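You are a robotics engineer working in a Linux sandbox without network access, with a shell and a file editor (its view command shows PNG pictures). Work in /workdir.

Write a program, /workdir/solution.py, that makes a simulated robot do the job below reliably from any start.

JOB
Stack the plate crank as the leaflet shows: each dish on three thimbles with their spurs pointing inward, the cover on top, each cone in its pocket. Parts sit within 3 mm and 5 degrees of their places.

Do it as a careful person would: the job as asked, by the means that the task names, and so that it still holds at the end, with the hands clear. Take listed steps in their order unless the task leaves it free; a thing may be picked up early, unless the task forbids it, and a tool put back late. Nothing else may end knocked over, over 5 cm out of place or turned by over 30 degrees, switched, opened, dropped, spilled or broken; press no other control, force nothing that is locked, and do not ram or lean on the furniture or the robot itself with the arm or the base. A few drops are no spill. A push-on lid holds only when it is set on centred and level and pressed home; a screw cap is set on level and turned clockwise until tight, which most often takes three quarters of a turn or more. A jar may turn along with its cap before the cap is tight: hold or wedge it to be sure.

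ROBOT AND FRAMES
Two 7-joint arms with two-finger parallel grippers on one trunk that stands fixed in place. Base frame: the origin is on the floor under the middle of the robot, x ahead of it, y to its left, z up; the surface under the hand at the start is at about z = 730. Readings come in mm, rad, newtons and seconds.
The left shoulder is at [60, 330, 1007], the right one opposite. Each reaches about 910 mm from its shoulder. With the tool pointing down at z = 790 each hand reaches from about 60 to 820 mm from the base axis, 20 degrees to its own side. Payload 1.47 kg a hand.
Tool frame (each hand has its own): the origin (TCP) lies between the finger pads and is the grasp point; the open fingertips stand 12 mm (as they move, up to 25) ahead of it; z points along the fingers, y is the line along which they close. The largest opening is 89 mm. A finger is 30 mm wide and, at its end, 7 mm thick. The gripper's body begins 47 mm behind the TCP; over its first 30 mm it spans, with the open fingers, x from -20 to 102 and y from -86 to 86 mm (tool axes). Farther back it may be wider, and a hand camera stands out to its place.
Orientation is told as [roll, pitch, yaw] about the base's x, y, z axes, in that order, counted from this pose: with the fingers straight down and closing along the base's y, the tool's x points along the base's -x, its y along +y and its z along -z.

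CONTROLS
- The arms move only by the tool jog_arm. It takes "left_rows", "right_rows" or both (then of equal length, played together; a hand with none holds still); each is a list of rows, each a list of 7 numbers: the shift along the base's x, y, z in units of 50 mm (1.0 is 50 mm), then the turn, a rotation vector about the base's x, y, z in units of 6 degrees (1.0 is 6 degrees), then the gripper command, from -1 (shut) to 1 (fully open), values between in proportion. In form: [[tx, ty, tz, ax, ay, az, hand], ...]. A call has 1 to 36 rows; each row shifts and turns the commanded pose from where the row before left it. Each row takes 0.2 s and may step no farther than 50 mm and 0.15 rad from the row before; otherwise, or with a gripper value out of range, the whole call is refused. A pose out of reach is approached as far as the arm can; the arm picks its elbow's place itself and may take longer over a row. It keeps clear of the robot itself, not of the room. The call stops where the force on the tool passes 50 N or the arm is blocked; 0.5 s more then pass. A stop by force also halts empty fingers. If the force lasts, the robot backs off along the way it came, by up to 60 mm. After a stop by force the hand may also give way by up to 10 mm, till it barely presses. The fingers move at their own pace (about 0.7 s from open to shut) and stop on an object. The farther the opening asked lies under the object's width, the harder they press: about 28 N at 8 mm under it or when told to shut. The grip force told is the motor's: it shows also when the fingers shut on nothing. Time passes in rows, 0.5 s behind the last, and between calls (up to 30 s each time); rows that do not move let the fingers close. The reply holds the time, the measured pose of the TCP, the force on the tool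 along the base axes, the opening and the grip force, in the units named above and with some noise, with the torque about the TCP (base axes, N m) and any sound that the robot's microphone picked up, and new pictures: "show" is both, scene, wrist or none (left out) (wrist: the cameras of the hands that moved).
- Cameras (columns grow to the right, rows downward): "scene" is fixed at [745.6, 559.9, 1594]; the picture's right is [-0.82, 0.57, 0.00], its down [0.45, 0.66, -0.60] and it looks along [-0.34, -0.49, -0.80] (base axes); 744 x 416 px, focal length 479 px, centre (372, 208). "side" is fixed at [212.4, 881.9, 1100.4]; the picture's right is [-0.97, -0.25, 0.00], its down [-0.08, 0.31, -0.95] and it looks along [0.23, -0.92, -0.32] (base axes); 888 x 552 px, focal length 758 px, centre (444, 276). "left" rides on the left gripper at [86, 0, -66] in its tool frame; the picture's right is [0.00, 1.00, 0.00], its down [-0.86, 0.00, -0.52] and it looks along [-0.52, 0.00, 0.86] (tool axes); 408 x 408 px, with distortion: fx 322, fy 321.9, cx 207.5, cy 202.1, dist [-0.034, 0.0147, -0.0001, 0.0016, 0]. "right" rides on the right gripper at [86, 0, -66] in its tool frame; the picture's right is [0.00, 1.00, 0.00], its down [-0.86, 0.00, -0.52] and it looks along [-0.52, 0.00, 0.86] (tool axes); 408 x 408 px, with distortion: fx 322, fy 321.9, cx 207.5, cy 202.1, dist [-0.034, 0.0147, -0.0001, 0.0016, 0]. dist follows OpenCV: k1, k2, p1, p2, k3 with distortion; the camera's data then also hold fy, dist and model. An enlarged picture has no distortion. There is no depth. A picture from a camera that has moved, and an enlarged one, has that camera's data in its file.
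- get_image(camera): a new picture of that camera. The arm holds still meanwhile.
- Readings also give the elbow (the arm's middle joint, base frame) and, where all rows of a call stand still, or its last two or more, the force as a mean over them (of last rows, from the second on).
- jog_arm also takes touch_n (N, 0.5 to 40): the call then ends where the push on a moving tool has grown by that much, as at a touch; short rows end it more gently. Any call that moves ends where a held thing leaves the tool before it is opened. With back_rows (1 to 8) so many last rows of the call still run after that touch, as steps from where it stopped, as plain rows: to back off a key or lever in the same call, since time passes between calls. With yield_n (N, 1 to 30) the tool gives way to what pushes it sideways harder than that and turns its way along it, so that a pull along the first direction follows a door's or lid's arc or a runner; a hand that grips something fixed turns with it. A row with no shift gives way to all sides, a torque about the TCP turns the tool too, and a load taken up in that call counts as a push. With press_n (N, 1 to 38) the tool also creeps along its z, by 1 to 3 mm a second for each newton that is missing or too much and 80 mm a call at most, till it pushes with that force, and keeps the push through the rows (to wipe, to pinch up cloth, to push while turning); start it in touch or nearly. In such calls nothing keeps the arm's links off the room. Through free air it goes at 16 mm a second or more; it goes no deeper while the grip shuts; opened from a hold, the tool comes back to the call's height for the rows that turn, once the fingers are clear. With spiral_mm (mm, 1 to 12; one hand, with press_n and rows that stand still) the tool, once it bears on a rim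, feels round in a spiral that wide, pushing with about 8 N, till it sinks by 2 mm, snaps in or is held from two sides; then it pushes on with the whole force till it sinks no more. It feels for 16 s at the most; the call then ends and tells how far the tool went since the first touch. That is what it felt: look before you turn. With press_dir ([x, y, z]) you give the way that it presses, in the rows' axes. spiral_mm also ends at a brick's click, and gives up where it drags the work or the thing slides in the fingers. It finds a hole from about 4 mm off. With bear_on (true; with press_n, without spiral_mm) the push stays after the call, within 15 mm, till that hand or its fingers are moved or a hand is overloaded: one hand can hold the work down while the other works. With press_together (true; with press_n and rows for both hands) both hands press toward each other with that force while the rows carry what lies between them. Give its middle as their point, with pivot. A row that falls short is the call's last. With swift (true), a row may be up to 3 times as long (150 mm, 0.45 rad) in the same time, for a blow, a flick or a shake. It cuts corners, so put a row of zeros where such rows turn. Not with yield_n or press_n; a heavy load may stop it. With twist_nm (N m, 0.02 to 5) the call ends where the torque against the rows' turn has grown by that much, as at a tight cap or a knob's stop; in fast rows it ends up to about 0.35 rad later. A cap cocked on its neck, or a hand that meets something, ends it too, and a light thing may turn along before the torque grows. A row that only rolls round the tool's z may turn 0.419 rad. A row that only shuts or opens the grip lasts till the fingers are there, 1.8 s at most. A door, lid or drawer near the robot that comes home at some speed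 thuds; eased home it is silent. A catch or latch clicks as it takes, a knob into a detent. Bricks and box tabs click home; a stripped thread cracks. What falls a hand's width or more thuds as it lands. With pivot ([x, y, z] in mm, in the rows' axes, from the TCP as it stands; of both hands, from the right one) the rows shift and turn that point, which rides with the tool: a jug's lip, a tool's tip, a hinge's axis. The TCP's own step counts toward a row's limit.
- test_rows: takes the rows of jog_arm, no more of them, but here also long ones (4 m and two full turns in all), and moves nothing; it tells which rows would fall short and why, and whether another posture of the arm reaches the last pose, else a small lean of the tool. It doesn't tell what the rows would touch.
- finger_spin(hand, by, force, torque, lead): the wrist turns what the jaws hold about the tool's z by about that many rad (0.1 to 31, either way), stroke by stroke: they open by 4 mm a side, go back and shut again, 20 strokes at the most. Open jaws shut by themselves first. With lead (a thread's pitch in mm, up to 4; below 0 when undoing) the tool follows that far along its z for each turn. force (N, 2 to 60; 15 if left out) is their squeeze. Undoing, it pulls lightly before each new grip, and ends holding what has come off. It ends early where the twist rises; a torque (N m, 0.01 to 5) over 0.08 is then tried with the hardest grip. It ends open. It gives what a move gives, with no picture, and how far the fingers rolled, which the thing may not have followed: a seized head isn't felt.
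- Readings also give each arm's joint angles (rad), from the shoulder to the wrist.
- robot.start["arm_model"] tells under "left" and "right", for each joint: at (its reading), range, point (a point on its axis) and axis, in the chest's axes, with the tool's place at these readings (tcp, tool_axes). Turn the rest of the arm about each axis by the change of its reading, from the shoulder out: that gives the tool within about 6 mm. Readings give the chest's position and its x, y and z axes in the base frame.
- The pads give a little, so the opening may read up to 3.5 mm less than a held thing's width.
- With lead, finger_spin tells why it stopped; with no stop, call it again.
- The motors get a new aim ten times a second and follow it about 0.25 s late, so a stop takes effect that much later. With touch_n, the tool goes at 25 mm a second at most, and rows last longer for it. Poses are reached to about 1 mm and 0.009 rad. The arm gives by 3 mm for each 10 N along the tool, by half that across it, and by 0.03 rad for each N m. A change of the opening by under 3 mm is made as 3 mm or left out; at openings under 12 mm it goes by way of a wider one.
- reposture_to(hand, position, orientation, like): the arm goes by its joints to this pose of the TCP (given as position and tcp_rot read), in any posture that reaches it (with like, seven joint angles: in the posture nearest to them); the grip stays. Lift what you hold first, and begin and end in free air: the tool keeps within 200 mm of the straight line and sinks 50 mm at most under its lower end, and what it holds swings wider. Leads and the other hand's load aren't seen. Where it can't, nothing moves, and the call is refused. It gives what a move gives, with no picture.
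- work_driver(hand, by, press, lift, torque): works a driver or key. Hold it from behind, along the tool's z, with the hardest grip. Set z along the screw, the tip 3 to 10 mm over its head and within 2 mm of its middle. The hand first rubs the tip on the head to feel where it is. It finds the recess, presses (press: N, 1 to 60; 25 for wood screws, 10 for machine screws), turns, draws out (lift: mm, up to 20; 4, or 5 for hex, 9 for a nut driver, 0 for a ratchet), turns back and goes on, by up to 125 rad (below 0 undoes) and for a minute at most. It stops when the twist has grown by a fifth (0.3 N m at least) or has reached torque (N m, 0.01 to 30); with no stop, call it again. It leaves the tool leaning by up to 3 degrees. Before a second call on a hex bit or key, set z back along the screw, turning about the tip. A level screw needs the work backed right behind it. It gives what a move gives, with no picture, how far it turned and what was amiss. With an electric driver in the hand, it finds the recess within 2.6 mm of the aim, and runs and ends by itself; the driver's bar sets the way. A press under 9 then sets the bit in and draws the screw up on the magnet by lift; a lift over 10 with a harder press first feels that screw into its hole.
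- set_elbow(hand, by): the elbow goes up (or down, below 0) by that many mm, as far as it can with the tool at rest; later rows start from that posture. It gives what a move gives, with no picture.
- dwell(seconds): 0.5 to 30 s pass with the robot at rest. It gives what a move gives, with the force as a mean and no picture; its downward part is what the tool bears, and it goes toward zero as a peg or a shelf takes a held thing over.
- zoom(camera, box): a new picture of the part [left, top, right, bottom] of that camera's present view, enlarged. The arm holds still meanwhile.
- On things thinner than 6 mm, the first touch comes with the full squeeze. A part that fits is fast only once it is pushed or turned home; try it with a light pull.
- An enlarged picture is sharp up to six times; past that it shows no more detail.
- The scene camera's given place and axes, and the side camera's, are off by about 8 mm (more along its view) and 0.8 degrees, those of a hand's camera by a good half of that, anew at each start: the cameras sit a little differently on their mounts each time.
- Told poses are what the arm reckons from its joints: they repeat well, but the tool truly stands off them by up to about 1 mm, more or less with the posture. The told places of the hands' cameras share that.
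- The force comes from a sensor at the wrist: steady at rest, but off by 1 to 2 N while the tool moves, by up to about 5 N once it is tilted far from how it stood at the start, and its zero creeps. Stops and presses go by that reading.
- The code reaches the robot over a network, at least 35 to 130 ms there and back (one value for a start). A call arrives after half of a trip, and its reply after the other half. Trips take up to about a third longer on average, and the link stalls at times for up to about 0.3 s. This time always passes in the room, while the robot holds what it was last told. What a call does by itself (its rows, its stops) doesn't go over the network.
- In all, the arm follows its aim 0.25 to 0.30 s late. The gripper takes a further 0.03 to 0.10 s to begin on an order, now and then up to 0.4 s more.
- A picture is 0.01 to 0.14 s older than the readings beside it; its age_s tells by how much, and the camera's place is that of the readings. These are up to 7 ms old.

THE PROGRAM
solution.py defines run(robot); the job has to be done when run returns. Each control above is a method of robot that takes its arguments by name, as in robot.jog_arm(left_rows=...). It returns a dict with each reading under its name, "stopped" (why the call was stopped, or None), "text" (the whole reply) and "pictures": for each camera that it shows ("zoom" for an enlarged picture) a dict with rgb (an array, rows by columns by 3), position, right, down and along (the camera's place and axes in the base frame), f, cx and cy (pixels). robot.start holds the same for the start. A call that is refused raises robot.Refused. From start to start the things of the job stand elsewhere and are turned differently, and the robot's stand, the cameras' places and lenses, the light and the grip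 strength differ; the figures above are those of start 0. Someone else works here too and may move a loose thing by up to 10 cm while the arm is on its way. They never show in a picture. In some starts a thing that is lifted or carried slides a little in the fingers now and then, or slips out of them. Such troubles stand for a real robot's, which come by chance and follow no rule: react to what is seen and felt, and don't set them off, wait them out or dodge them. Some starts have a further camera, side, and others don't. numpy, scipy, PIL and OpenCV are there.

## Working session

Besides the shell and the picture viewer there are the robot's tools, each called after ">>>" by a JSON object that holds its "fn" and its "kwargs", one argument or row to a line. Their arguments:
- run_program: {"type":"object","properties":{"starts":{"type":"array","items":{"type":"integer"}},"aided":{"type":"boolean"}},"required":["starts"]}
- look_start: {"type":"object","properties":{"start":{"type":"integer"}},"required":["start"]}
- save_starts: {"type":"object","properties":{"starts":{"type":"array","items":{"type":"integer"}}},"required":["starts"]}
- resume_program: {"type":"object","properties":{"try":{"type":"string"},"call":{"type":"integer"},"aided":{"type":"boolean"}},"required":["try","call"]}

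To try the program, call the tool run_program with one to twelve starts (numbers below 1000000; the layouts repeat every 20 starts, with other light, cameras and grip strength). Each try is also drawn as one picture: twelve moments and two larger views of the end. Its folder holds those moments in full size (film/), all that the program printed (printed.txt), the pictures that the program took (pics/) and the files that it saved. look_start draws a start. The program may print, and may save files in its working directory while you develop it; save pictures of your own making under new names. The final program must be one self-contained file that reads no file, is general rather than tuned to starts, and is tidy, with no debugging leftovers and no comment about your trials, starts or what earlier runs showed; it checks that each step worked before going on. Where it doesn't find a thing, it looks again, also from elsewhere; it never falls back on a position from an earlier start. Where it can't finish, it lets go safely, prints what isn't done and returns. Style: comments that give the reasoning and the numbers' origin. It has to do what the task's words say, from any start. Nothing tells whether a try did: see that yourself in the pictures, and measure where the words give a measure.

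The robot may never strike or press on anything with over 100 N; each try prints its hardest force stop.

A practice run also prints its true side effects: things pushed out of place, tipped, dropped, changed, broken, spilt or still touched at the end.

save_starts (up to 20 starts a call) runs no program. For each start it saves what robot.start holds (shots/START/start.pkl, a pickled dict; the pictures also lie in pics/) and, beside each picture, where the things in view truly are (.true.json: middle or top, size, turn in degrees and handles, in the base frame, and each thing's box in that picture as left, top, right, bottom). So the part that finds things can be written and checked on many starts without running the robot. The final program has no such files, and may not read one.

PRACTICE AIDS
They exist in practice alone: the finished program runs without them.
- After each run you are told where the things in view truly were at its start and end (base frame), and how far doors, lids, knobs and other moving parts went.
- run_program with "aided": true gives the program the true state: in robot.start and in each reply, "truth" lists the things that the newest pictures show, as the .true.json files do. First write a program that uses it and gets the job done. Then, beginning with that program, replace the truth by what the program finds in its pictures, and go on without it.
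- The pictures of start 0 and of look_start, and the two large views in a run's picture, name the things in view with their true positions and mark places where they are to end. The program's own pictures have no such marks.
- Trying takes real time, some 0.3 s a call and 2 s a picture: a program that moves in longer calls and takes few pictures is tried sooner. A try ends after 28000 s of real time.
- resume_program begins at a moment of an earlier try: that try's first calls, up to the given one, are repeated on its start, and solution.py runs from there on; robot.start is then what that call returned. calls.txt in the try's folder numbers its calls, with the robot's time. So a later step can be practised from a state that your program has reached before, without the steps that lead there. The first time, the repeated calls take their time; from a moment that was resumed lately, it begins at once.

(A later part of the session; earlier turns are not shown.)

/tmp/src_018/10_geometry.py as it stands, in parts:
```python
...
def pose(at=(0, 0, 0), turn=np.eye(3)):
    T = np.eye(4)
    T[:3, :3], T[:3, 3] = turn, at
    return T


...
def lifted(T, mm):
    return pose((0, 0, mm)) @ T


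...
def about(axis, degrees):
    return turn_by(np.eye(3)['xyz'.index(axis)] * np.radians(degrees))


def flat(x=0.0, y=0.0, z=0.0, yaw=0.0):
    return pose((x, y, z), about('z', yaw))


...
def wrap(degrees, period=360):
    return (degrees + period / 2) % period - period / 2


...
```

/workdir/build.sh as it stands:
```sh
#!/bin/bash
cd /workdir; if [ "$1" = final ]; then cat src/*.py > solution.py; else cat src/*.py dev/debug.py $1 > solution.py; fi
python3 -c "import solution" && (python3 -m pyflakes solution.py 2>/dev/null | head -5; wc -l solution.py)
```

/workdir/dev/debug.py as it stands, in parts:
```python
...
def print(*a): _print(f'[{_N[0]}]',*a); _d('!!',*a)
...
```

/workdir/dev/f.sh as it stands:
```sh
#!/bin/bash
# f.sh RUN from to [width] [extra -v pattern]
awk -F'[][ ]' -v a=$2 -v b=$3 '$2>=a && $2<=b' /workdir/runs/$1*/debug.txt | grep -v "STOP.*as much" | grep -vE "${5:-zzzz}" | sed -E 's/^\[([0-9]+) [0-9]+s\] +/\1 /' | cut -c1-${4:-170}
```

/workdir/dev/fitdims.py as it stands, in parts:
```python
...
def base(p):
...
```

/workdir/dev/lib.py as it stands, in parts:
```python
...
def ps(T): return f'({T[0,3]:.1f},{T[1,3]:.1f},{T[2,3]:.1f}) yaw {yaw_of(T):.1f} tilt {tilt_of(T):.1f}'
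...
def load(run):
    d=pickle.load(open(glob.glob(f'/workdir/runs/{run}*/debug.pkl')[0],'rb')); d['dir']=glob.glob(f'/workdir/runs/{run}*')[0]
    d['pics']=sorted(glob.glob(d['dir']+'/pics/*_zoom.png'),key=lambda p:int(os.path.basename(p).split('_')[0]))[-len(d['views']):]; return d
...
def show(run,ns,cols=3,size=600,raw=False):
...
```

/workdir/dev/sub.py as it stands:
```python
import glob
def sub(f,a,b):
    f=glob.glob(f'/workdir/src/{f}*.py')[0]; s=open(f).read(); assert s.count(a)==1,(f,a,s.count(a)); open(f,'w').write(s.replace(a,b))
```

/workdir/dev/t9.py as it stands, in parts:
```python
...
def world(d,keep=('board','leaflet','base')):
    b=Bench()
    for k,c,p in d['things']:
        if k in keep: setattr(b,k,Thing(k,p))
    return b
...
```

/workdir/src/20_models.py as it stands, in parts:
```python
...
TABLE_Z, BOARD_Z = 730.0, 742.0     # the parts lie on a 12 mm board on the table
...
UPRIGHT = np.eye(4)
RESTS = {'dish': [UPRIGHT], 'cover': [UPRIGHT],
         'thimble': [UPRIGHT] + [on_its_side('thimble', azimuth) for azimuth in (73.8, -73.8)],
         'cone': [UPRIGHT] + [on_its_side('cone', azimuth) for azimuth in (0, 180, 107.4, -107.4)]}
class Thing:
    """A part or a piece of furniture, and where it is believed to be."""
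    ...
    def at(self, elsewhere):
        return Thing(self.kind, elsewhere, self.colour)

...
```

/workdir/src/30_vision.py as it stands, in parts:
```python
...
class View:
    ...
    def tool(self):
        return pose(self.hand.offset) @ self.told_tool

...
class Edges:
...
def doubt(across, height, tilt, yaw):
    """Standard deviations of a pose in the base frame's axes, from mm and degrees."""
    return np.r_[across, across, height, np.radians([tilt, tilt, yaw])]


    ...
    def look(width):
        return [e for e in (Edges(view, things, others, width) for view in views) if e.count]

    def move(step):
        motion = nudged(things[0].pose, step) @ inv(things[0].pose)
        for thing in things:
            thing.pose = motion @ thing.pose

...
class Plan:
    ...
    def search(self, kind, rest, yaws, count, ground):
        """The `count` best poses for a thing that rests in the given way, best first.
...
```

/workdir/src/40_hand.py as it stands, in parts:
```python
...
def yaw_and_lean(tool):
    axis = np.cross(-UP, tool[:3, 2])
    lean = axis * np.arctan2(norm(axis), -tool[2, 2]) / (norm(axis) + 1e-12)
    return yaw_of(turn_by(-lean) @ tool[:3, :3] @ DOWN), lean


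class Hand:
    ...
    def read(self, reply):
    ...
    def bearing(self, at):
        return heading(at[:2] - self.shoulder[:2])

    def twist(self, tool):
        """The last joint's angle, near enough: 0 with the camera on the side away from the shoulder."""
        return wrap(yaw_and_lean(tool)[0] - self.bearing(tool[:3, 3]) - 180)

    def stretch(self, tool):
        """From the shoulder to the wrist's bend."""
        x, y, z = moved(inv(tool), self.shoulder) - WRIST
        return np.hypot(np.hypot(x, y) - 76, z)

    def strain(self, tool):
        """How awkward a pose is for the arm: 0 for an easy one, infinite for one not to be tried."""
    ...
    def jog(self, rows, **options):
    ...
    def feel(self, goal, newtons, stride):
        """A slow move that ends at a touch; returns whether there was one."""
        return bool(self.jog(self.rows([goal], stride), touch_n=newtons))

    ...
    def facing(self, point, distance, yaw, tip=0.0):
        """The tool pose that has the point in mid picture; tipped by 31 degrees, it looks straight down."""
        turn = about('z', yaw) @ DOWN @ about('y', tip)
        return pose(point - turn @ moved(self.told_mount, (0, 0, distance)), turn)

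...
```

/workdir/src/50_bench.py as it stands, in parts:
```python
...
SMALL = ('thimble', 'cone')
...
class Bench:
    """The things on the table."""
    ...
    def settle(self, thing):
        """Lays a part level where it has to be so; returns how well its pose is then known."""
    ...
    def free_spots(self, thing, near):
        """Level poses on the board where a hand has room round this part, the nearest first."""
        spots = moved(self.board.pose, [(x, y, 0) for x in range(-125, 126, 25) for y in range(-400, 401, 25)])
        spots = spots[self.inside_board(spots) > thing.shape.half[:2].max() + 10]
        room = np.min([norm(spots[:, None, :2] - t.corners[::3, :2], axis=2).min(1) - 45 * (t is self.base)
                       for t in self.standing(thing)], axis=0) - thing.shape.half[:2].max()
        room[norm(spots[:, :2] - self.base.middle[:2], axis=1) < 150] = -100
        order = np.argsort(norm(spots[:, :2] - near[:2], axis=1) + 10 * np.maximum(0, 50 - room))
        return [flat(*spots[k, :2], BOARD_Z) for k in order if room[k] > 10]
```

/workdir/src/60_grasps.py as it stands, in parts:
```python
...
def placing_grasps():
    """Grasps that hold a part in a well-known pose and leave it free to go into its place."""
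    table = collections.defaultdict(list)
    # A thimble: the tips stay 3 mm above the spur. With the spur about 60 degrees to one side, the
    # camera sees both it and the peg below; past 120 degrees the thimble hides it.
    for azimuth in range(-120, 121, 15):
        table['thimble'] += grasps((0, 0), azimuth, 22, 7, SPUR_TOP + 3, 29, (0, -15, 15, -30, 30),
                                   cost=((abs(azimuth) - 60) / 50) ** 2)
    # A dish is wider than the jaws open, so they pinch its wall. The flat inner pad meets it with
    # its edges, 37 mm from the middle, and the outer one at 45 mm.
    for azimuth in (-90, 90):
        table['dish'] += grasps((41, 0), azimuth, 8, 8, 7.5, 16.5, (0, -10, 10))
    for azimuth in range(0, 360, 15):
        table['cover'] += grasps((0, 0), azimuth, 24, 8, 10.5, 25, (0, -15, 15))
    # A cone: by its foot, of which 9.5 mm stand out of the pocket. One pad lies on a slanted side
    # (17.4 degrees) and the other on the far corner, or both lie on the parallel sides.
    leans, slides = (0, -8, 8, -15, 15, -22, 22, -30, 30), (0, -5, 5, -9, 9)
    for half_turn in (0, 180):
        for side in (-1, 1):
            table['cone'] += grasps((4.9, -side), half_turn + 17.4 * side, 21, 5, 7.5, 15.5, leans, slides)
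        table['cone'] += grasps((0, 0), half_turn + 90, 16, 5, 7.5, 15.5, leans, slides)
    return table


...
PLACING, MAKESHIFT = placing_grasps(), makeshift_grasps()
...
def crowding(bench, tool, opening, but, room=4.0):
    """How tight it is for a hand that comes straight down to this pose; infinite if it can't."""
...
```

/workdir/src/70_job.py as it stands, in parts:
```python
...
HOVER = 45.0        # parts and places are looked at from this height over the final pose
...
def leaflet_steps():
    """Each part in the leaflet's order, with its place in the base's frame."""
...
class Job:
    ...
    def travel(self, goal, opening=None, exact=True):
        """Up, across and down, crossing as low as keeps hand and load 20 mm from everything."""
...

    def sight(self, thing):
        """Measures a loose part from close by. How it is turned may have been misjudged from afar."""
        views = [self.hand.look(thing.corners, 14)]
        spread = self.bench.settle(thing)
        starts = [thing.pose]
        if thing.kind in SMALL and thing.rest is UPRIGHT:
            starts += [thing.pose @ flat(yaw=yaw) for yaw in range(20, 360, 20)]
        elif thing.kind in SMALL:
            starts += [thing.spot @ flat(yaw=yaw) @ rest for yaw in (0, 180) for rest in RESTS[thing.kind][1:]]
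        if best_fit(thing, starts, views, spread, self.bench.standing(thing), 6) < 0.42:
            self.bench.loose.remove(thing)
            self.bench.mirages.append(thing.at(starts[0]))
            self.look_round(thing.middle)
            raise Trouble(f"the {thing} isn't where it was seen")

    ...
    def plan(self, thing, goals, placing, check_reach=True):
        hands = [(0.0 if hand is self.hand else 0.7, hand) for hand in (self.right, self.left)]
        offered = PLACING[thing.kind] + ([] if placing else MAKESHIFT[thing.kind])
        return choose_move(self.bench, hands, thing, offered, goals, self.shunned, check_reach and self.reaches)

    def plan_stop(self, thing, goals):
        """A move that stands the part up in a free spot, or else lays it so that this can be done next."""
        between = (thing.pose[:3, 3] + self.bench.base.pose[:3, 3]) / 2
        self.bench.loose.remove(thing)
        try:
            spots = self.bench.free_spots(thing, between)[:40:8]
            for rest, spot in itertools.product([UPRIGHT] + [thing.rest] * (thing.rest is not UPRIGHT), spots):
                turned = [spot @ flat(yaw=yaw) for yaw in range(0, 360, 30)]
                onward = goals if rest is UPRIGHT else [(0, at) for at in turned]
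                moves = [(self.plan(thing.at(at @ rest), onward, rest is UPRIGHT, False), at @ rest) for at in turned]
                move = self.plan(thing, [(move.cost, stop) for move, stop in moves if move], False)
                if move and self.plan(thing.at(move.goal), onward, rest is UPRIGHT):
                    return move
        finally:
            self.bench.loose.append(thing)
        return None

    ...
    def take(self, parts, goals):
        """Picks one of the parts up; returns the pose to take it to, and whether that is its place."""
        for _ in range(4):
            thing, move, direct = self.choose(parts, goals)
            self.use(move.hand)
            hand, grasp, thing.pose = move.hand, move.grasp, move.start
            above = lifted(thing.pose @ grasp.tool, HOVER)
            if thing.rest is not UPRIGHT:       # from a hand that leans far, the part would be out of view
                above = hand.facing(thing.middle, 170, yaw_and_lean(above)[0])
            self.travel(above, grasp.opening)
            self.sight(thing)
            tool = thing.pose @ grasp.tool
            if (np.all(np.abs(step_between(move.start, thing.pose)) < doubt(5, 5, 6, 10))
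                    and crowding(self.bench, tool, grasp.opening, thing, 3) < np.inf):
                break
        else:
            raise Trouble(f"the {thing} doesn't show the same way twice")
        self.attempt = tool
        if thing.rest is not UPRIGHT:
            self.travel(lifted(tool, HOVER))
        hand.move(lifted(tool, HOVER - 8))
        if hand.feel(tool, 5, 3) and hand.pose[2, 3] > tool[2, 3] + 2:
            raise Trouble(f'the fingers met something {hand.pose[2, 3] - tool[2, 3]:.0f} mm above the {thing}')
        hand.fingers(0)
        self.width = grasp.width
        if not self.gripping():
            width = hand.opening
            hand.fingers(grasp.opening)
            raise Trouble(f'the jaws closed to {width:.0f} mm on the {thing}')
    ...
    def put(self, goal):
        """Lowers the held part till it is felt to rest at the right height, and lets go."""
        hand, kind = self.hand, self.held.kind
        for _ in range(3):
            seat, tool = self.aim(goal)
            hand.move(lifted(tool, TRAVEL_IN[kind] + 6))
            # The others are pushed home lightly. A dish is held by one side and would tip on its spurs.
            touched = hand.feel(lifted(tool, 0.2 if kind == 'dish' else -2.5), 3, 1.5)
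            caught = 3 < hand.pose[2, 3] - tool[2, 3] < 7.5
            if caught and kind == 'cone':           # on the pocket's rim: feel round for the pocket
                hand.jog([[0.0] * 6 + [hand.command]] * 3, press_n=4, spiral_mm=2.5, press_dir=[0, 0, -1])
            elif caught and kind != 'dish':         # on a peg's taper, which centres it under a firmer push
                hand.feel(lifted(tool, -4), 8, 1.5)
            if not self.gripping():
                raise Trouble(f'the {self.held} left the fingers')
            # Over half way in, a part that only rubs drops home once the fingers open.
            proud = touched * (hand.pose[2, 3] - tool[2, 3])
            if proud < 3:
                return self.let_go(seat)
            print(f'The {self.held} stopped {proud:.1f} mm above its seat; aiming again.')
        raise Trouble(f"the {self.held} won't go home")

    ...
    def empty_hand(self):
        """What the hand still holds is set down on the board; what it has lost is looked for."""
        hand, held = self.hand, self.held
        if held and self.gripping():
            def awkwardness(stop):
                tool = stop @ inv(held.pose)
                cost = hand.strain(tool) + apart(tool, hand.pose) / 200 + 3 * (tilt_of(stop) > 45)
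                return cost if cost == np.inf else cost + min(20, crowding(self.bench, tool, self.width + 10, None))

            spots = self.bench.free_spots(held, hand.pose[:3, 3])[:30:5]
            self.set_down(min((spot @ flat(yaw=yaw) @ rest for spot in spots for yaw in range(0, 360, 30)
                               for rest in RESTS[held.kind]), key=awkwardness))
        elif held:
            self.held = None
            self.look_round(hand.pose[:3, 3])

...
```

View /workdir/runs/024_start48/film.png

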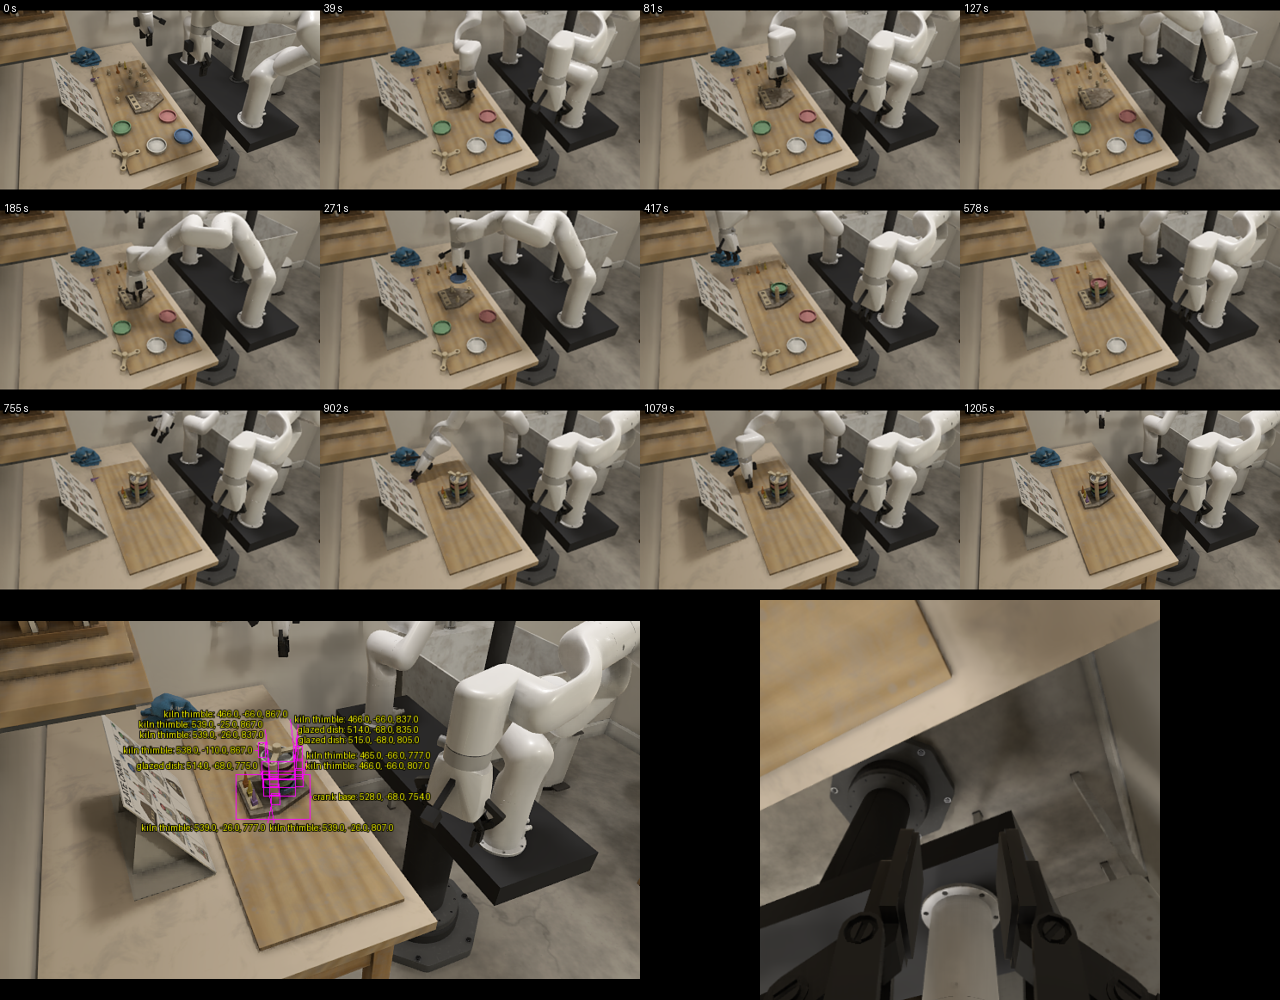

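```bash
cd /workdir && cat > /tmp/s.py <<'E'
exec(open('/workdir/dev/lib.py').read())
show('024_start48',[95,96,98,104],4,380,raw=True)
E
python3 /tmp/s.py; dev/f.sh 024_start48 496 545 200 "n27|measure_stack|plan|sight|!!"
```

```text
501 feel False d(-0.3,-0.0,-0.1|-0.1,0.0,0.1) [0.  0.2 0.7] 23.1
502 fingers 0 0.0 [0.  0.  0.8]
503 fingers 23.5 24.0 [-0.1 -0.1  0.8]
512 feel False d(-0.1,-0.0,0.7|-0.2,0.1,-0.1) [-0.1  0.5  0.4] 24.0
513 fingers 0 0.0 [0.1 0.  0.9]
514 fingers 23.5 24.0 [0.2 0.1 0.8]
523 feel False d(0.2,0.6,0.1|-0.2,0.2,-0.2) [-0.2  0.7  0.8] 24.0
524 fingers 0 0.0 [-1.1  0.3  3.4]
525 fingers 23.5 24.0 [-0.1  0.6  0.6]
538 feel False d(0.2,-0.4,-0.1|-0.1,0.2,-0.1) [-0.1 -0.1  0.9] 24.0
539 fingers 0 0.0 [0.3 0.9 5.5]
540 fingers 23.5 24.0 [0.5 0.3 0.4]
```

View /workdir/pics/a.png

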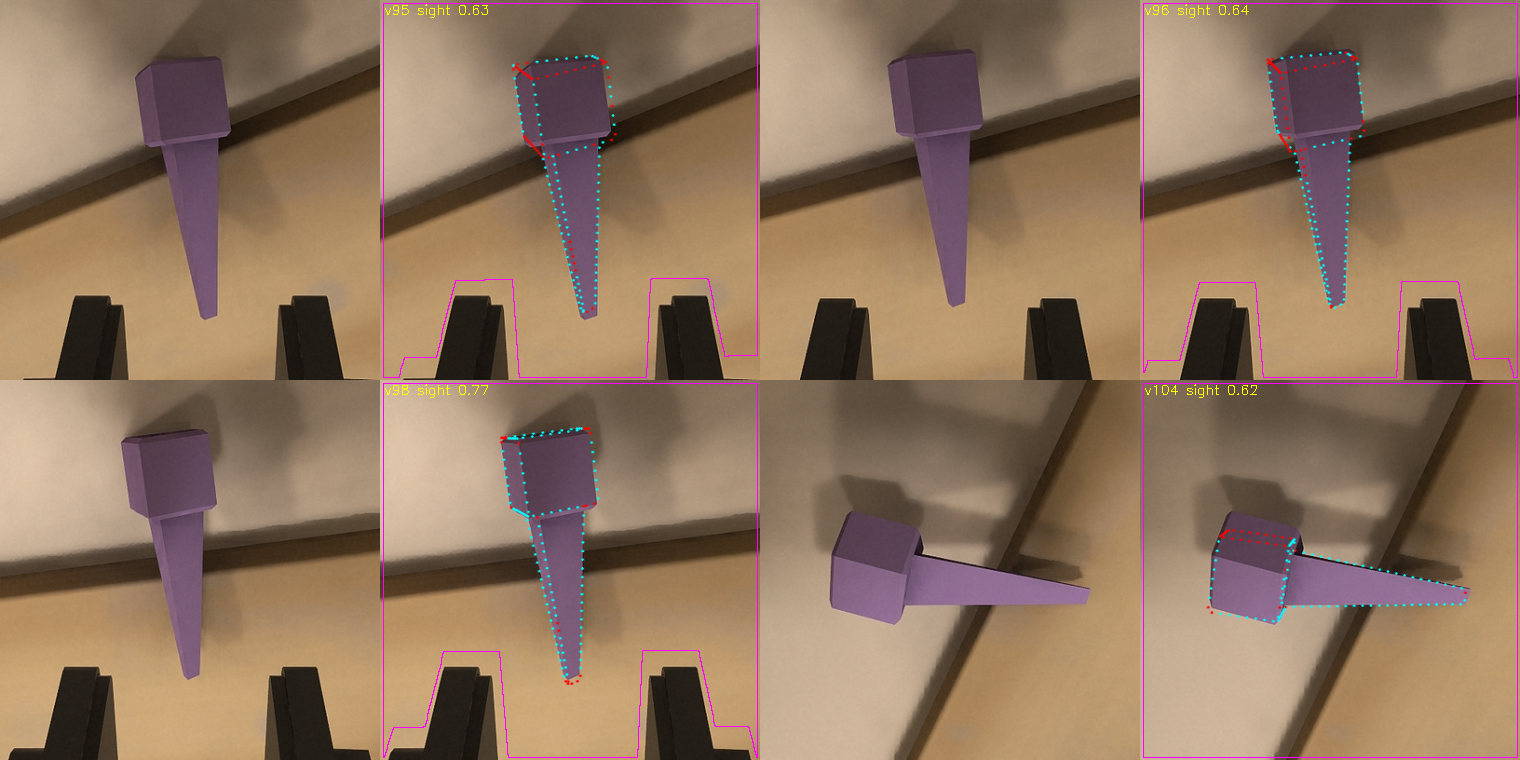

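```bash
cd /workdir && cat dev/t7.py; cat > /tmp/s.py <<'E'
exec(open('/workdir/dev/t9.py').read().split("if __name__")[0])
d=load('024_start49'); b=world(d)
b.stacked=[Thing(k,p,c) for k,c,p in d['things'] if k not in('board','leaflet','base') and p[2,3]>750]
print(len(b.stacked), ps(b.base.pose), ps(b.board.pose))
class H(Hand):
    def __init__(s,side): s.side=side; s.sign=1 if side=='left' else -1; s.shoulder=np.array([60,330*s.sign,1007.])
goal=b.base.pose@flat(85,44,16)
for g in PLACING['cone']:
    t=goal@g.tool; c=crowding(b,t,g.opening,None)
    if c<np.inf: print(f'w{g.width} az{wrap(yaw_and_lean(g.tool)[0]-180):.0f} lean{np.degrees(np.arcsin(g.tool[2,0])):.0f} at{g.tool[:3,3].round()} cost {g.cost:.1f} crowd {c:.1f}',[(round(h.twist(t)),round(h.stretch(t))) for h in (H('right'),H('left'))])
E
python3 /tmp/s.py
```

```text
exec(open('/workdir/dev/lib.py').read())
class R:
    def test_rows(s,**k): return {}
Job.use=lambda s,h:setattr(s,'hand',h)
Job.look_round=lambda s,p:None
for s in [int(a) for a in sys.argv[1:]] or SURV:
    D=survey(s); V=D['all']; r=R(); r.start=pickle.load(open(f'shots/{s%20}/start.pkl','rb')); job=Job(r); b=job.bench; b.base=D['base']; t0=time.time()
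    q1,b.board=find_one('board', V, WORK_AREA, np.arange(-9, 9.1, 0.75), TABLE_Z, 8)
    q2,b.leaflet=find_one('leaflet', [D['right_leaf']], ((500, 1050), (-450, 350)), np.arange(-15, 15.1, 1.5),TABLE_Z, 15)
    b.take_stock(V,WORK_AREA,False); tr=[t for t in truth(s) if t.kind=='thimble']
    print(s,f'{q1:.2f} {q2:.2f}',list(collections.Counter(t.kind for t in b.loose).values()),'thimbles ok',sum(min(apart(t.pose,l.pose) for l in b.loose if l.kind=='thimble')<5 for t in tr),f'{time.time()-t0:.0f}s','edge',sorted(round(float(b.inside_board(t.pose[:3,3]))) for t in b.loose if t.kind in SMALL)[:4])
    pickle.dump([(t.kind,t.colour,t.pose) for t in [b.board]+b.standing()],open(f'/tmp/w{s}.pkl','wb'))
    line=''
    for w in leaflet_steps():
        parts=[t for t in b.loose if (t.kind,t.colour)==(w.kind,w.colour)]
        if not parts: line+=f' MISSING {w}'; continue
        t0=time.time(); goals=[(0,b.base.pose@w.pose@flat(yaw=y)) for y in ALIKE_IN_PLACE.get(w.kind,[0])]
        try:
            t,m,d=job.choose(job.candidates(w),goals); job.hand=m.hand
            ln=np.degrees(np.arcsin(m.grasp.tool[2,0])); line+=f' {w.kind[:2]}{m.hand.side[0].upper()}'+(f'{ln:.0f}' if abs(ln)>1 else '')+('' if d else f'*w{m.grasp.width}')+(f'({time.time()-t0:.0f}s)' if time.time()-t0>2 else '')
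        except Trouble: t=parts[0]; line+=f' FAIL {w} {ps(t.pose)}'
        b.loose.remove(t); b.stacked.append(t.at(goals[0][1]))
    print('   ',line,flush=True)
19 (471.0,-167.2,742.0) yaw -170.2 tilt 0.0 (448.2,-143.1,730.0) yaw 0.6 tilt 0.0
w21 az-17 lean-22 at[ 9. -0. 36.] cost 1.7 crowd 4.9 [(155, 189), (-128, 517)]
w21 az17 lean-8 at[13.  2. 34.] cost 1.3 crowd 6.6 [(-170, 229), (-93, 569)]
w21 az17 lean-8 at[17.  3. 34.] cost 1.7 crowd 3.8 [(-170, 226), (-92, 569)]
```

```bash
cd /workdir && cat > /tmp/cs.py <<'E'
exec(open('/workdir/dev/lib.py').read())
import re
rows=[]
for f in sorted(glob.glob('runs/02[34]*/debug.txt')):
    L=open(f).read().split('\n')
    for i,l in enumerate(L):
        m=re.search(r'check v(\d+) (\w+) cone q\S+ \S+ y(\S+) t\S+ d\((.*?),(.*?),(.*?)\|(.*?),(.*?),(.*?)\)',l)
        if not m: continue
        back=L[max(0,i-14):i][::-1]
        p=[re.search(r' (left|right) cost.* w(\S+) az(\S+) lean(\S+) at\[(.*?)\]',x) for x in back if 'plan' in x and 'cost' in x][0]
        h=[re.search(r'd\((.*?),(.*?),(.*?)\|(.*?),(.*?),(.*?)\) n1$',x) for x in back if 'measure_held' in x and x.endswith('n1')][0]
        fe=[re.search(r'd\((.*?),(.*?),(.*?)\|',x) for x in back if 'feel' in x][0]
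        yaw=float(m[3]); e=about('z',-yaw)@[float(m[4]),float(m[5]),0]; fe_=about('z',-yaw)@[float(fe[1]),float(fe[2]),0]
        rows.append((int(p[3]),int(p[4]),p[1][0],f[14:16],m[2][:2],e[:2].round(1),float(m[9]),'held',[float(x) for x in h.groups()],'miss',fe_[:2].round(1),float(fe[3])-2.5,'S' if any('SPIRAL' in x for x in back[:6]) else ''))
for r in sorted(rows,key=lambda r:r[:2]): print(*r)
E
python3 /tmp/cs.py | sed -E 's/([0-9]\.[0-9])[0-9]{6,}/\1/g'
```

```text
-17 -22 r 40 ye [0.5 0.3] -1.7 held [-0.4, 0.4, 0.2, -0.6, 1.8, 0.3] miss [ 0.  -0.2] 5.1 S
-17 -22 r 40 pu [-0.4 -0.5] -0.8 held [-0.5, 0.5, -0.3, -1.0, 0.7, 0.4] miss [-0.1 -0.6] 3.8 S
-17 -22 r 50 pu [ 0.1 -0.4] -1.9 held [-0.5, 0.1, 0.0, -0.3, 0.2, -0.0] miss [-0.5 -0. ] 4.9 S
-17 -22 r 52 ye [ 0.4 -0.4] -1.7 held [0.3, 0.1, -0.9, -0.2, 0.3, 0.2] miss [ 0.1 -1. ] 0.7 
-17 -22 r 52 pu [-0.4  0.3] -0.8 held [-0.3, 0.0, -0.6, -0.4, 0.3, 0.1] miss [-0.3  0.1] 1.2 
-17 -22 r 66 ye [0.6 0.2] -0.8 held [-0.0, -0.1, -0.4, -0.2, 1.1, 0.1] miss [ 0.  -0.2] 0.6 
-17 -22 r 78 ye [ 0.4 -0.1] -1.1 held [0.4, -0.2, -0.4, -0.3, 0.5, 0.1] miss [ 0.1 -0.4] 0.2 
-17 -22 r 78 pu [0.1 0.8] -1.0 held [-0.8, -0.2, -0.2, -0.1, 0.7, -0.1] miss [-0.2 -0. ] 5.4 S
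-17 -22 r 45 pu [ 0.1 -0.4] -1.7 held [-0.9, 0.4, 0.1, -0.5, 0.4, 0.2] miss [ 0.  -0.4] 0.7 
-17 -22 r 49 ye [ 0.3 -0. ] -1.5 held [-0.1, 0.0, -0.5, -0.2, 0.4, 0.1] miss [ 0.3 -0.3] 0.6 
-17 -22 r 53 pu [-0.1 -0. ] -1.4 held [-0.9, 0.2, 0.0, -0.4, 0.3, 0.1] miss [-0.1  0.2] 1.2 
-17 -22 r 54 pu [-0.2 -0.2] -1.9 held [-1.2, -0.0, 0.2, -0.6, 0.6, -0.0] miss [-0.3 -0.7] 1.4 
-17 -22 r 55 ye [ 0.3 -0.2] -1.2 held [0.4, 0.2, -0.9, -0.3, 0.6, 0.2] miss [ 0.1 -0.6] 1.1 
-17 -22 r 55 pu [-1.4  1.2] -0.5 held [-1.0, 0.3, -0.1, -0.5, 0.6, 0.1] miss [-0.  -0.3] 4.6 S
-17 -22 r 57 ye [0.2 0.2] -2.0 held [0.2, -0.1, -1.0, -0.1, 0.3, -0.0] miss [-0.4  0.1] 4.2 S
-17 -22 r 57 pu [-0.  -0.2] -1.1 held [-0.9, -0.1, 0.6, -0.5, 0.3, 0.0] miss [-0.  -0.3] 0.7 
-17 -22 r 59 ye [0.2 0.1] -0.7 held [0.4, 0.1, -0.5, -0.3, -0.0, 0.1] miss [-0.  -0.4] 0.6 
-17 -22 r 59 pu [-0.   0.6] -1.4 held [-0.6, 0.1, -0.3, -0.3, 0.2, 0.1] miss [0.2 0.4] 1.5 
-17 -8 r 40 or [-0.2  0.3] -1.5 held [-0.3, 0.1, -0.8, -0.3, -0.5, 0.1] miss [0.6 0. ] 0.8 
-17 -8 r 50 or [ 0.7 -0.2] -1.5 held [-0.0, -0.0, -0.8, -0.2, -0.5, 0.1] miss [-0.   0.4] 4.7 S
-17 -8 r 78 or [-0.   0.4] -2.5 held [-0.6, -0.2, -0.6, -0.2, -0.6, 0.1] miss [-0.3 -0.1] 0.7 
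-17 -8 r 45 or [0.7 0.8] -0.7 held [-0.5, 0.3, -0.6, -0.4, -0.7, 0.2] miss [-0.4 -0.5] 5.5 S
-17 -8 r 49 or [0.5 0.2] -1.8 held [-0.4, 0.1, -0.4, -0.3, -0.7, 0.1] miss [-0.1  0.2] 0.0 
-17 -8 r 54 or [ 0.5 -0.5] -1.4 held [-0.6, -0.1, -0.2, -0.4, -0.7, 0.1] miss [-0.2 -0.6] 0.3 
-17 -8 r 55 or [0.3 0. ] -1.6 held [-0.4, 0.1, -0.5, -0.2, -0.7, 0.1] miss [0.5 0. ] 1.1 
-17 -8 r 57 or [ 0.2 -0.2] -1.7 held [-0.7, -0.0, -0.4, -0.3, -0.7, 0.0] miss [-0.3  0.1] 1.1 
-17 -8 r 59 or [-0.1  0.4] -1.8 held [-0.5, 0.2, -0.6, 0.1, -0.6, 0.0] miss [ 0.2 -0.3] 1.2 
17 -8 r 43 or [0.2 0.3] 0.9 held [-1.1, -0.5, -0.0, 0.1, -0.8, 0.0] miss [-0.6  0.4] 1.2 
17 -8 r 43 ye [0.4 0.1] 1.4 held [-0.6, -0.3, -0.5, -0.0, -0.6, 0.0] miss [-0.3  0.2] 4.2 S
17 -8 r 43 pu [ 0.4 -0.1] 0.8 held [-0.5, -0.3, -0.6, 0.1, -0.6, -0.1] miss [0.3 0.3] 1.5 
17 -8 r 50 ye [-1.2 -0.1] 1.5 held [0.1, -0.1, -0.4, 0.1, -0.1, -0.1] miss [-0.  -0.5] 0.7 
17 -8 r 52 or [ 0.4 -0.1] 0.7 held [-1.0, -0.1, -0.4, 0.1, -0.6, 0.0] miss [-0.   0.6] 4.4 S
17 -8 r 64 or [-0.3 -0.2] -1.2 held [-1.0, -0.0, -0.1, 0.3, -0.9, -0.0] miss [-0.5  0.3] 3.2 S
17 -8 r 64 ye [0.4 0. ] 1.0 held [-0.5, 0.2, -0.4, 0.0, -1.0, -0.0] miss [-0.2 -0.5] 0.2 
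17 -8 r 64 pu [0.4 0.3] 0.7 held [-0.6, 0.2, -0.5, 0.2, -0.8, -0.1] miss [-0.3  0.5] 0.2 
17 -8 r 66 or [ 0.1 -0. ] 1.2 held [-1.1, -0.2, -0.1, 0.2, -0.3, -0.0] miss [-0.4 -0.2] 1.5 
17 -8 l 66 pu [ 0.6 -0. ] 0.5 held [-0.8, -0.0, -0.1, 0.0, -0.5, -0.0] miss [-0.9  0.2] -0.7 
17 -8 r 67 or [ 0.6 -0.4] 0.8 held [-1.0, -0.3, -0.3, -0.3, -0.2, 0.1] miss [ 0.9 -0.7] 5.6 S
17 -8 r 67 ye [ 0.6 -0. ] 0.4 held [-0.9, -0.3, -0.9, -0.3, 0.6, 0.1] miss [-0.4 -0.6] 0.5 
17 -8 r 67 pu [0.6 0.2] -0.1 held [-0.2, -0.3, -1.0, -0.2, 0.0, -0.1] miss [ 0.2 -0.3] 4.6 S
17 -8 r 41 or [ 0.2 -0.2] 0.6 held [-0.5, -0.2, -0.0, 0.1, -0.4, 0.0] miss [ 0.5 -0.1] 0.8 
17 -8 r 41 ye [ 0.5 -0.2] 0.9 held [-0.2, 0.2, -0.5, -0.2, 0.3, 0.0] miss [0.  0.4] 3.7 S
17 -8 r 41 pu [0.5 0.4] 0.4 held [-0.3, 0.1, -0.3, -0.2, -0.3, 0.0] miss [-0.3  0.2] 3.5 S
17 -8 r 45 ye [-1.6 -0.1] 1.2 held [-0.5, 0.2, -0.3, 0.0, -0.5, -0.0] miss [-0.5  0.5] 0.2 
17 -8 r 48 or [0. 0.] 0.9 held [-0.4, -0.0, -0.2, 0.0, -0.3, 0.0] miss [0.1 0.2] 2.2 
17 -8 r 48 ye [-0.2  0.2] 0.2 held [-0.6, 0.1, -0.5, -0.1, -0.2, 0.0] miss [ 0.  -0.6] 3.7 S
17 -8 r 48 pu [ 0.2 -0.4] 0.6 held [-0.4, -0.0, -0.3, -0.0, -0.6, -0.0] miss [-0.1  0.6] 3.0 S
17 -8 r 53 or [ 0.4 -0. ] 1.5 held [-0.9, 0.1, -0.3, 0.1, -0.7, -0.1] miss [ 0.4 -0.4] 1.2 
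17 -8 r 53 ye [ 0.4 -0.3] 0.9 held [-0.6, 0.1, -0.5, 0.3, -0.5, -0.1] miss [-0.8 -0.8] 0.7 
17 -8 r 54 ye [ 0.4 -0.4] 1.7 held [-0.4, -0.3, -0.0, 0.2, -0.0, -0.0] miss [-0.6 -0.8] -0.1 
17 -8 r 56 or [-1.5 -0.3] 0.7 held [-0.6, 0.0, 0.4, 0.0, -0.1, 0.1] miss [ 0.5 -0.2] 1.5 
17 -8 r 56 ye [-1.3 -0.1] 1.0 held [-0.3, 0.3, -0.3, -0.2, 0.8, 0.0] miss [-0.1 -0.2] 0.2 
17 -8 r 56 pu [-0.2 -0.2] 0.2 held [-0.9, 0.1, -0.2, -0.1, -0.0, 0.0] miss [0.1 0.5] 3.7 S
```

```bash
cd /workdir && cat > /tmp/e.py <<'E'
exec(open('dev/sub.py').read())
sub('60','''    # (17.4 degrees) and the other on the far corner, or both lie on the parallel sides.''','''    # (16 degrees, as it settles in the pads) and the other on the far corner, or both on the parallel sides.''')
sub('60','half_turn + 17.4 * side','half_turn + 16.1 * side')
E
python3 /tmp/e.py; cat > dev/t20.py <<'E'
exec(open('/workdir/dev/lib.py').read())
class H(Hand):
    def __init__(s,side): s.side=side; s.sign=1 if side=='left' else -1; s.shoulder=np.array([60,330*s.sign,1007.])
hands=H('right'),H('left')
b=Bench(); b.board=Thing('board',flat(450,-80,730)); b.base=Thing('base',flat(450,-80,742)); ok={}
steps=list(leaflet_steps())
for w in steps:
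    goal=b.base.pose@w.pose
    if w.kind=='cone':
        ok[w.colour]=[(w.pose@g.tool,g) for g in PLACING['cone'] if crowding(b,goal@g.tool,g.opening,None)<np.inf]
        print(w.colour,[f'w{g.width} az{wrap(yaw_and_lean(g.tool)[0]-180):.0f} l{np.degrees(np.arcsin(g.tool[2,0])):.0f} x{g.tool[0,3]:.0f} c{crowding(b,goal@g.tool,g.opening,None):.0f}' for _,g in ok[w.colour]])
    b.stacked.append(w.at(goal))
bad=collections.Counter(); n=0
for x in range(320,621,50):
  line=''
  for y in range(-260,121,60):
    fails=[]
    for yaw in range(0,360,10):
        B=flat(x,y,742,yaw); n+=1
        f=[c[0] for c,L in ok.items() if not any(h.strain(B@t)<np.inf for h in hands for t,_ in L)]
        if f: fails.append(yaw)
    line+=f'{len(fails):3d}'+(f'({fails[0]}..{fails[-1]})' if fails else '').ljust(11)
  print(x,line)
E
python3 dev/t20.py
```

```text
orange ['w21 az-16 l-8 x13 c4', 'w21 az-16 l-8 x17 c2', 'w21 az-16 l-15 x6 c3', 'w21 az-16 l-15 x3 c4', 'w21 az-16 l-22 x9 c3', 'w21 az16 l-8 x8 c6', 'w21 az16 l-8 x13 c3', 'w21 az16 l-8 x17 c2', 'w21 az16 l-15 x6 c2', 'w21 az16 l-15 x3 c3', 'w21 az16 l-22 x9 c2', 'w21 az16 l-22 x6 c3']
yellow ['w21 az-16 l-22 x9 c5', 'w21 az16 l-8 x13 c6', 'w21 az16 l-8 x17 c4']
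purple ['w21 az-16 l-22 x9 c5', 'w21 az-16 l-22 x6 c5', 'w21 az16 l-8 x13 c7', 'w21 az16 l-8 x17 c4']
320   0             0             0             0             0             0             0           
370   0             0             0             0             0             0             0           
420   0             0             0             0             0             0             0           
470   0             0             0             0             0             0             0           
520   0             0             0             0             0             0             0           
570   1(190..190)   0             0             2(0..10)      7(0..350)     4(0..340)     0           
620   2(180..190)   5(0..350)    11(0..350)    11(0..350)    11(0..350)    10(0..350)    10(0..350)   
```

```bash
cd /workdir && cat > /tmp/e.py <<'E'
exec(open('dev/sub.py').read())
sub('70','''            caught = 3 < hand.pose[2, 3] - tool[2, 3] < 7.5
            if caught and kind == 'cone':           # on the pocket's rim: feel round for the pocket
                hand.jog([[0.0] * 6 + [hand.command]] * 3, press_n=4, spiral_mm=2.5, press_dir=[0, 0, -1])
            elif caught and kind != 'dish':         # on a peg's taper, which centres it under a firmer push
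                hand.feel(lifted(tool, -4), 8, 1.5)
''','''            # Caught on a peg's taper or a pocket's chamfer, a part is centred by a firmer push.
            if kind != 'dish' and 3 < hand.pose[2, 3] - tool[2, 3] < 7.5:
                hand.feel(lifted(tool, -4), 7, 1.5)
            if kind == 'cone' and 3 < hand.pose[2, 3] - tool[2, 3] < 7.5:       # on the rim: feel round
                hand.jog([[0.0] * 6 + [hand.command]] * 3, press_n=4, spiral_mm=2.5, press_dir=[0, 0, -1])
''')
sub('50','''        """Level poses on the board where a hand has room round this part, the nearest first."""''',
'''        """Level poses on the board, 70 mm apart, where a hand has room round this part; the nearest first."""''')
sub('50','''        order = np.argsort(norm(spots[:, :2] - near[:2], axis=1) + 10 * np.maximum(0, 50 - room))
        return [flat(*spots[k, :2], BOARD_Z) for k in order if room[k] > 10]
''','''        chosen = []
        for k in np.argsort(norm(spots[:, :2] - near[:2], axis=1) + 10 * np.maximum(0, 50 - room)):
            if room[k] > 10 and all(norm(spots[k] - other) > 70 for other in chosen):
                chosen.append(spots[k])
        return [flat(x, y, BOARD_Z) for x, y, _ in chosen]
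''')
sub('70','''            spots = self.bench.free_spots(thing, between)[:40:8]
''','''            spots = self.bench.free_spots(thing, between)
''')
sub('70','''                onward = goals if rest is UPRIGHT else [(0, at) for at in turned]
''','''                if not self.plan(thing, [(0, at @ rest) for at in turned], False, False):
                    continue
                onward = goals if rest is UPRIGHT else [(0, at) for at in turned]
''')
sub('70',"hand.pose[:3, 3])[:30:5]","hand.pose[:3, 3])[:6]")
sub('70','''    def sight(self, thing):
        """Measures a loose part from close by. How it is turned may have been misjudged from afar."""
        views = [self.hand.look(thing.corners, 14)]
        spread = self.bench.settle(thing)
        starts = [thing.pose]
        if thing.kind in SMALL and thing.rest is UPRIGHT:
            starts += [thing.pose @ flat(yaw=yaw) for yaw in range(20, 360, 20)]
        elif thing.kind in SMALL:
            starts += [thing.spot @ flat(yaw=yaw) @ rest for yaw in (0, 180) for rest in RESTS[thing.kind][1:]]
''','''    def look_aslant(self, thing, twist):
        """A view of a part from one side, from as near as the hand has room."""
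        hand = self.hand
        for distance in (170, 220, 270, 330):
            tool = hand.facing(thing.middle, distance, hand.bearing(thing.middle) + 180 + twist)
            if crowding(self.bench, tool, 40, None, 15) < np.inf:
                break
        self.travel(tool, 40, exact=False)
        return hand.look(thing.corners, 20)

    def sight(self, thing, grasp):
        """Measures a loose part from close by. How it is turned may have been misjudged from afar."""
        if thing.rest is UPRIGHT:
            self.travel(lifted(thing.pose @ grasp.tool, HOVER), grasp.opening)
            views, spread = [self.hand.look(thing.corners, 14)], self.bench.settle(thing)
            starts = [thing.pose @ flat(yaw=yaw) for yaw in (range(0, 360, 20) if thing.kind in SMALL else [0])]
        else:
            # A fallen part may be propped on something, and it takes two views to tell its height.
            views, spread = [self.look_aslant(thing, twist) for twist in (-110, 110)], doubt(3, 4, 6, 8)
            starts = [thing.pose] + [thing.spot @ pose(turn=about('z', yaw) @ about('y', slope)) @ rest
                                     for yaw in (0, 180) for slope in (0, -15, 15) for rest in RESTS[thing.kind][1:]]
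''')
sub('70','''            above = lifted(thing.pose @ grasp.tool, HOVER)
            if thing.rest is not UPRIGHT:       # from a hand that leans far, the part would be out of view
                above = hand.facing(thing.middle, 170, yaw_and_lean(above)[0])
            self.travel(above, grasp.opening)
            self.sight(thing)
''','''            self.sight(thing, grasp)
''')
sub('70','''            self.travel(lifted(tool, HOVER))
        hand.move(lifted(tool, HOVER - 8))''','''            self.travel(lifted(tool, HOVER), grasp.opening)
        hand.move(lifted(tool, HOVER - 8))''')
E
python3 /tmp/e.py; cat > /tmp/only.py <<'E'
_steps=list(leaflet_steps())
def leaflet_steps(): return [_steps[-1]]
E
./build.sh /tmp/only.py
```

```text
1571 solution.py
```

>>> {"fn": "run_program", "kwargs": {
  "starts": [8,28],
  "aided": true
}}

```text
start 8: the program ran to its end; ended at 376 s after 197 calls; force stops 0; side effects: none; picture: runs/025_start8/film.png
truly, at the start (base frame, mm): crank base middle [496.0, -13.0, 754.0], turned 92.0 degrees; kiln thimble middle [426.0, -196.0, 761.0], turned 95.0 degrees; kiln thimble middle [501.0, -169.0, 761.0], turned -69.0 degrees; kiln thimble middle [598.0, -173.0, 761.0], turned 144.0 degrees; glazed dish middle [427.0, 309.0, 750.0], turned -82.0 degrees; kiln thimble middle [426.0, -269.0, 761.0], turned 106.0 degrees; kiln thimble middle [505.0, -274.0, 761.0], turned 143.0 degrees; kiln thimble middle [644.0, -72.0, 761.0], turned 179.0 degrees; glazed dish middle [679.0, 144.0, 750.0], turned -5.0 degrees; kiln thimble middle [385.0, -348.0, 761.0], turned 35.0 degrees; kiln thimble middle [486.0, -336.0, 761.0], turned 167.0 degrees; kiln thimble middle [697.0, -444.0, 761.0], turned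 123.0 degrees; glazed dish middle [440.0, 155.0, 750.0], turned -90.0 degrees; kiln thimble middle [623.0, -359.0, 761.0], turned -6.0 degrees; kiln thimble middle [720.0, -292.0, 761.0], turned -70.0 degrees; kiln thimble middle [523.0, -442.0, 761.0], turned 128.0 degrees
truly, at the end (base frame, mm): crank base middle [496.0, -13.0, 754.0], turned 92.0 degrees; kiln thimble middle [426.0, -196.0, 761.0], turned 95.0 degrees; kiln thimble middle [501.0, -169.0, 761.0], turned -69.0 degrees; kiln thimble middle [598.0, -173.0, 761.0], turned 144.0 degrees; glazed dish middle [427.0, 309.0, 750.0], turned -82.0 degrees; kiln thimble middle [426.0, -269.0, 761.0], turned 106.0 degrees; kiln thimble middle [505.0, -274.0, 761.0], turned 143.0 degrees; kiln thimble middle [644.0, -72.0, 761.0], turned 179.0 degrees; glazed dish middle [679.0, 144.0, 750.0], turned -5.0 degrees; kiln thimble middle [385.0, -348.0, 761.0], turned 35.0 degrees; kiln thimble middle [486.0, -336.0, 761.0], turned 167.0 degrees; kiln thimble middle [697.0, -444.0, 761.0], turned 123.0 degrees; glazed dish middle [440.0, 155.0, 750.0], turned -90.0 degrees; kiln thimble middle [623.0, -359.0, 761.0], turned -6.0 degrees; kiln thimble middle [720.0, -292.0, 761.0], turned -70.0 degrees; kiln thimble middle [523.0, -442.0, 761.0], turned 128.0 degrees
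[129] Trying again: the purple cone left the fingers.
[195] The crank is stacked.

start 28: the program ran to its end; ended at 287 s after 155 calls; force stops 0; side effects: none; picture: runs/025_start28/film.png
truly, at the start (base frame, mm): crank base middle [496.0, -13.0, 754.0], turned 92.0 degrees; kiln thimble middle [426.0, -196.0, 761.0], turned 95.0 degrees; kiln thimble middle [501.0, -169.0, 761.0], turned -69.0 degrees; kiln thimble middle [598.0, -173.0, 761.0], turned 144.0 degrees; glazed dish middle [427.0, 309.0, 750.0], turned -81.0 degrees; kiln thimble middle [426.0, -269.0, 761.0], turned 106.0 degrees; kiln thimble middle [505.0, -274.0, 761.0], turned 143.0 degrees; kiln thimble middle [644.0, -72.0, 761.0], turned 179.0 degrees; glazed dish middle [679.0, 144.0, 750.0], turned -5.0 degrees; kiln thimble middle [385.0, -347.0, 761.0], turned 35.0 degrees; kiln thimble middle [486.0, -336.0, 761.0], turned 168.0 degrees; kiln thimble middle [698.0, -444.0, 761.0], turned 123.0 degrees; glazed dish middle [440.0, 155.0, 750.0], turned -90.0 degrees; kiln thimble middle [623.0, -359.0, 761.0], turned -6.0 degrees; kiln thimble middle [721.0, -292.0, 761.0], turned -70.0 degrees; kiln thimble middle [523.0, -441.0, 761.0], turned 129.0 degrees
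truly, at the end (base frame, mm): crank base middle [496.0, -13.0, 754.0], turned 92.0 degrees; kiln thimble middle [426.0, -196.0, 761.0], turned 95.0 degrees; kiln thimble middle [501.0, -169.0, 761.0], turned -69.0 degrees; kiln thimble middle [598.0, -173.0, 761.0], turned 144.0 degrees; glazed dish middle [427.0, 309.0, 750.0], turned -81.0 degrees; kiln thimble middle [426.0, -269.0, 761.0], turned 106.0 degrees; kiln thimble middle [505.0, -274.0, 761.0], turned 143.0 degrees; kiln thimble middle [644.0, -72.0, 761.0], turned 179.0 degrees; glazed dish middle [679.0, 144.0, 750.0], turned -5.0 degrees; kiln thimble middle [385.0, -347.0, 761.0], turned 35.0 degrees; kiln thimble middle [486.0, -336.0, 761.0], turned 168.0 degrees; kiln thimble middle [698.0, -444.0, 761.0], turned 123.0 degrees; glazed dish middle [440.0, 155.0, 750.0], turned -90.0 degrees; kiln thimble middle [623.0, -359.0, 761.0], turned -6.0 degrees; kiln thimble middle [721.0, -292.0, 761.0], turned -70.0 degrees; kiln thimble middle [523.0, -441.0, 761.0], turned 129.0 degrees
[153] The crank is stacked.
```

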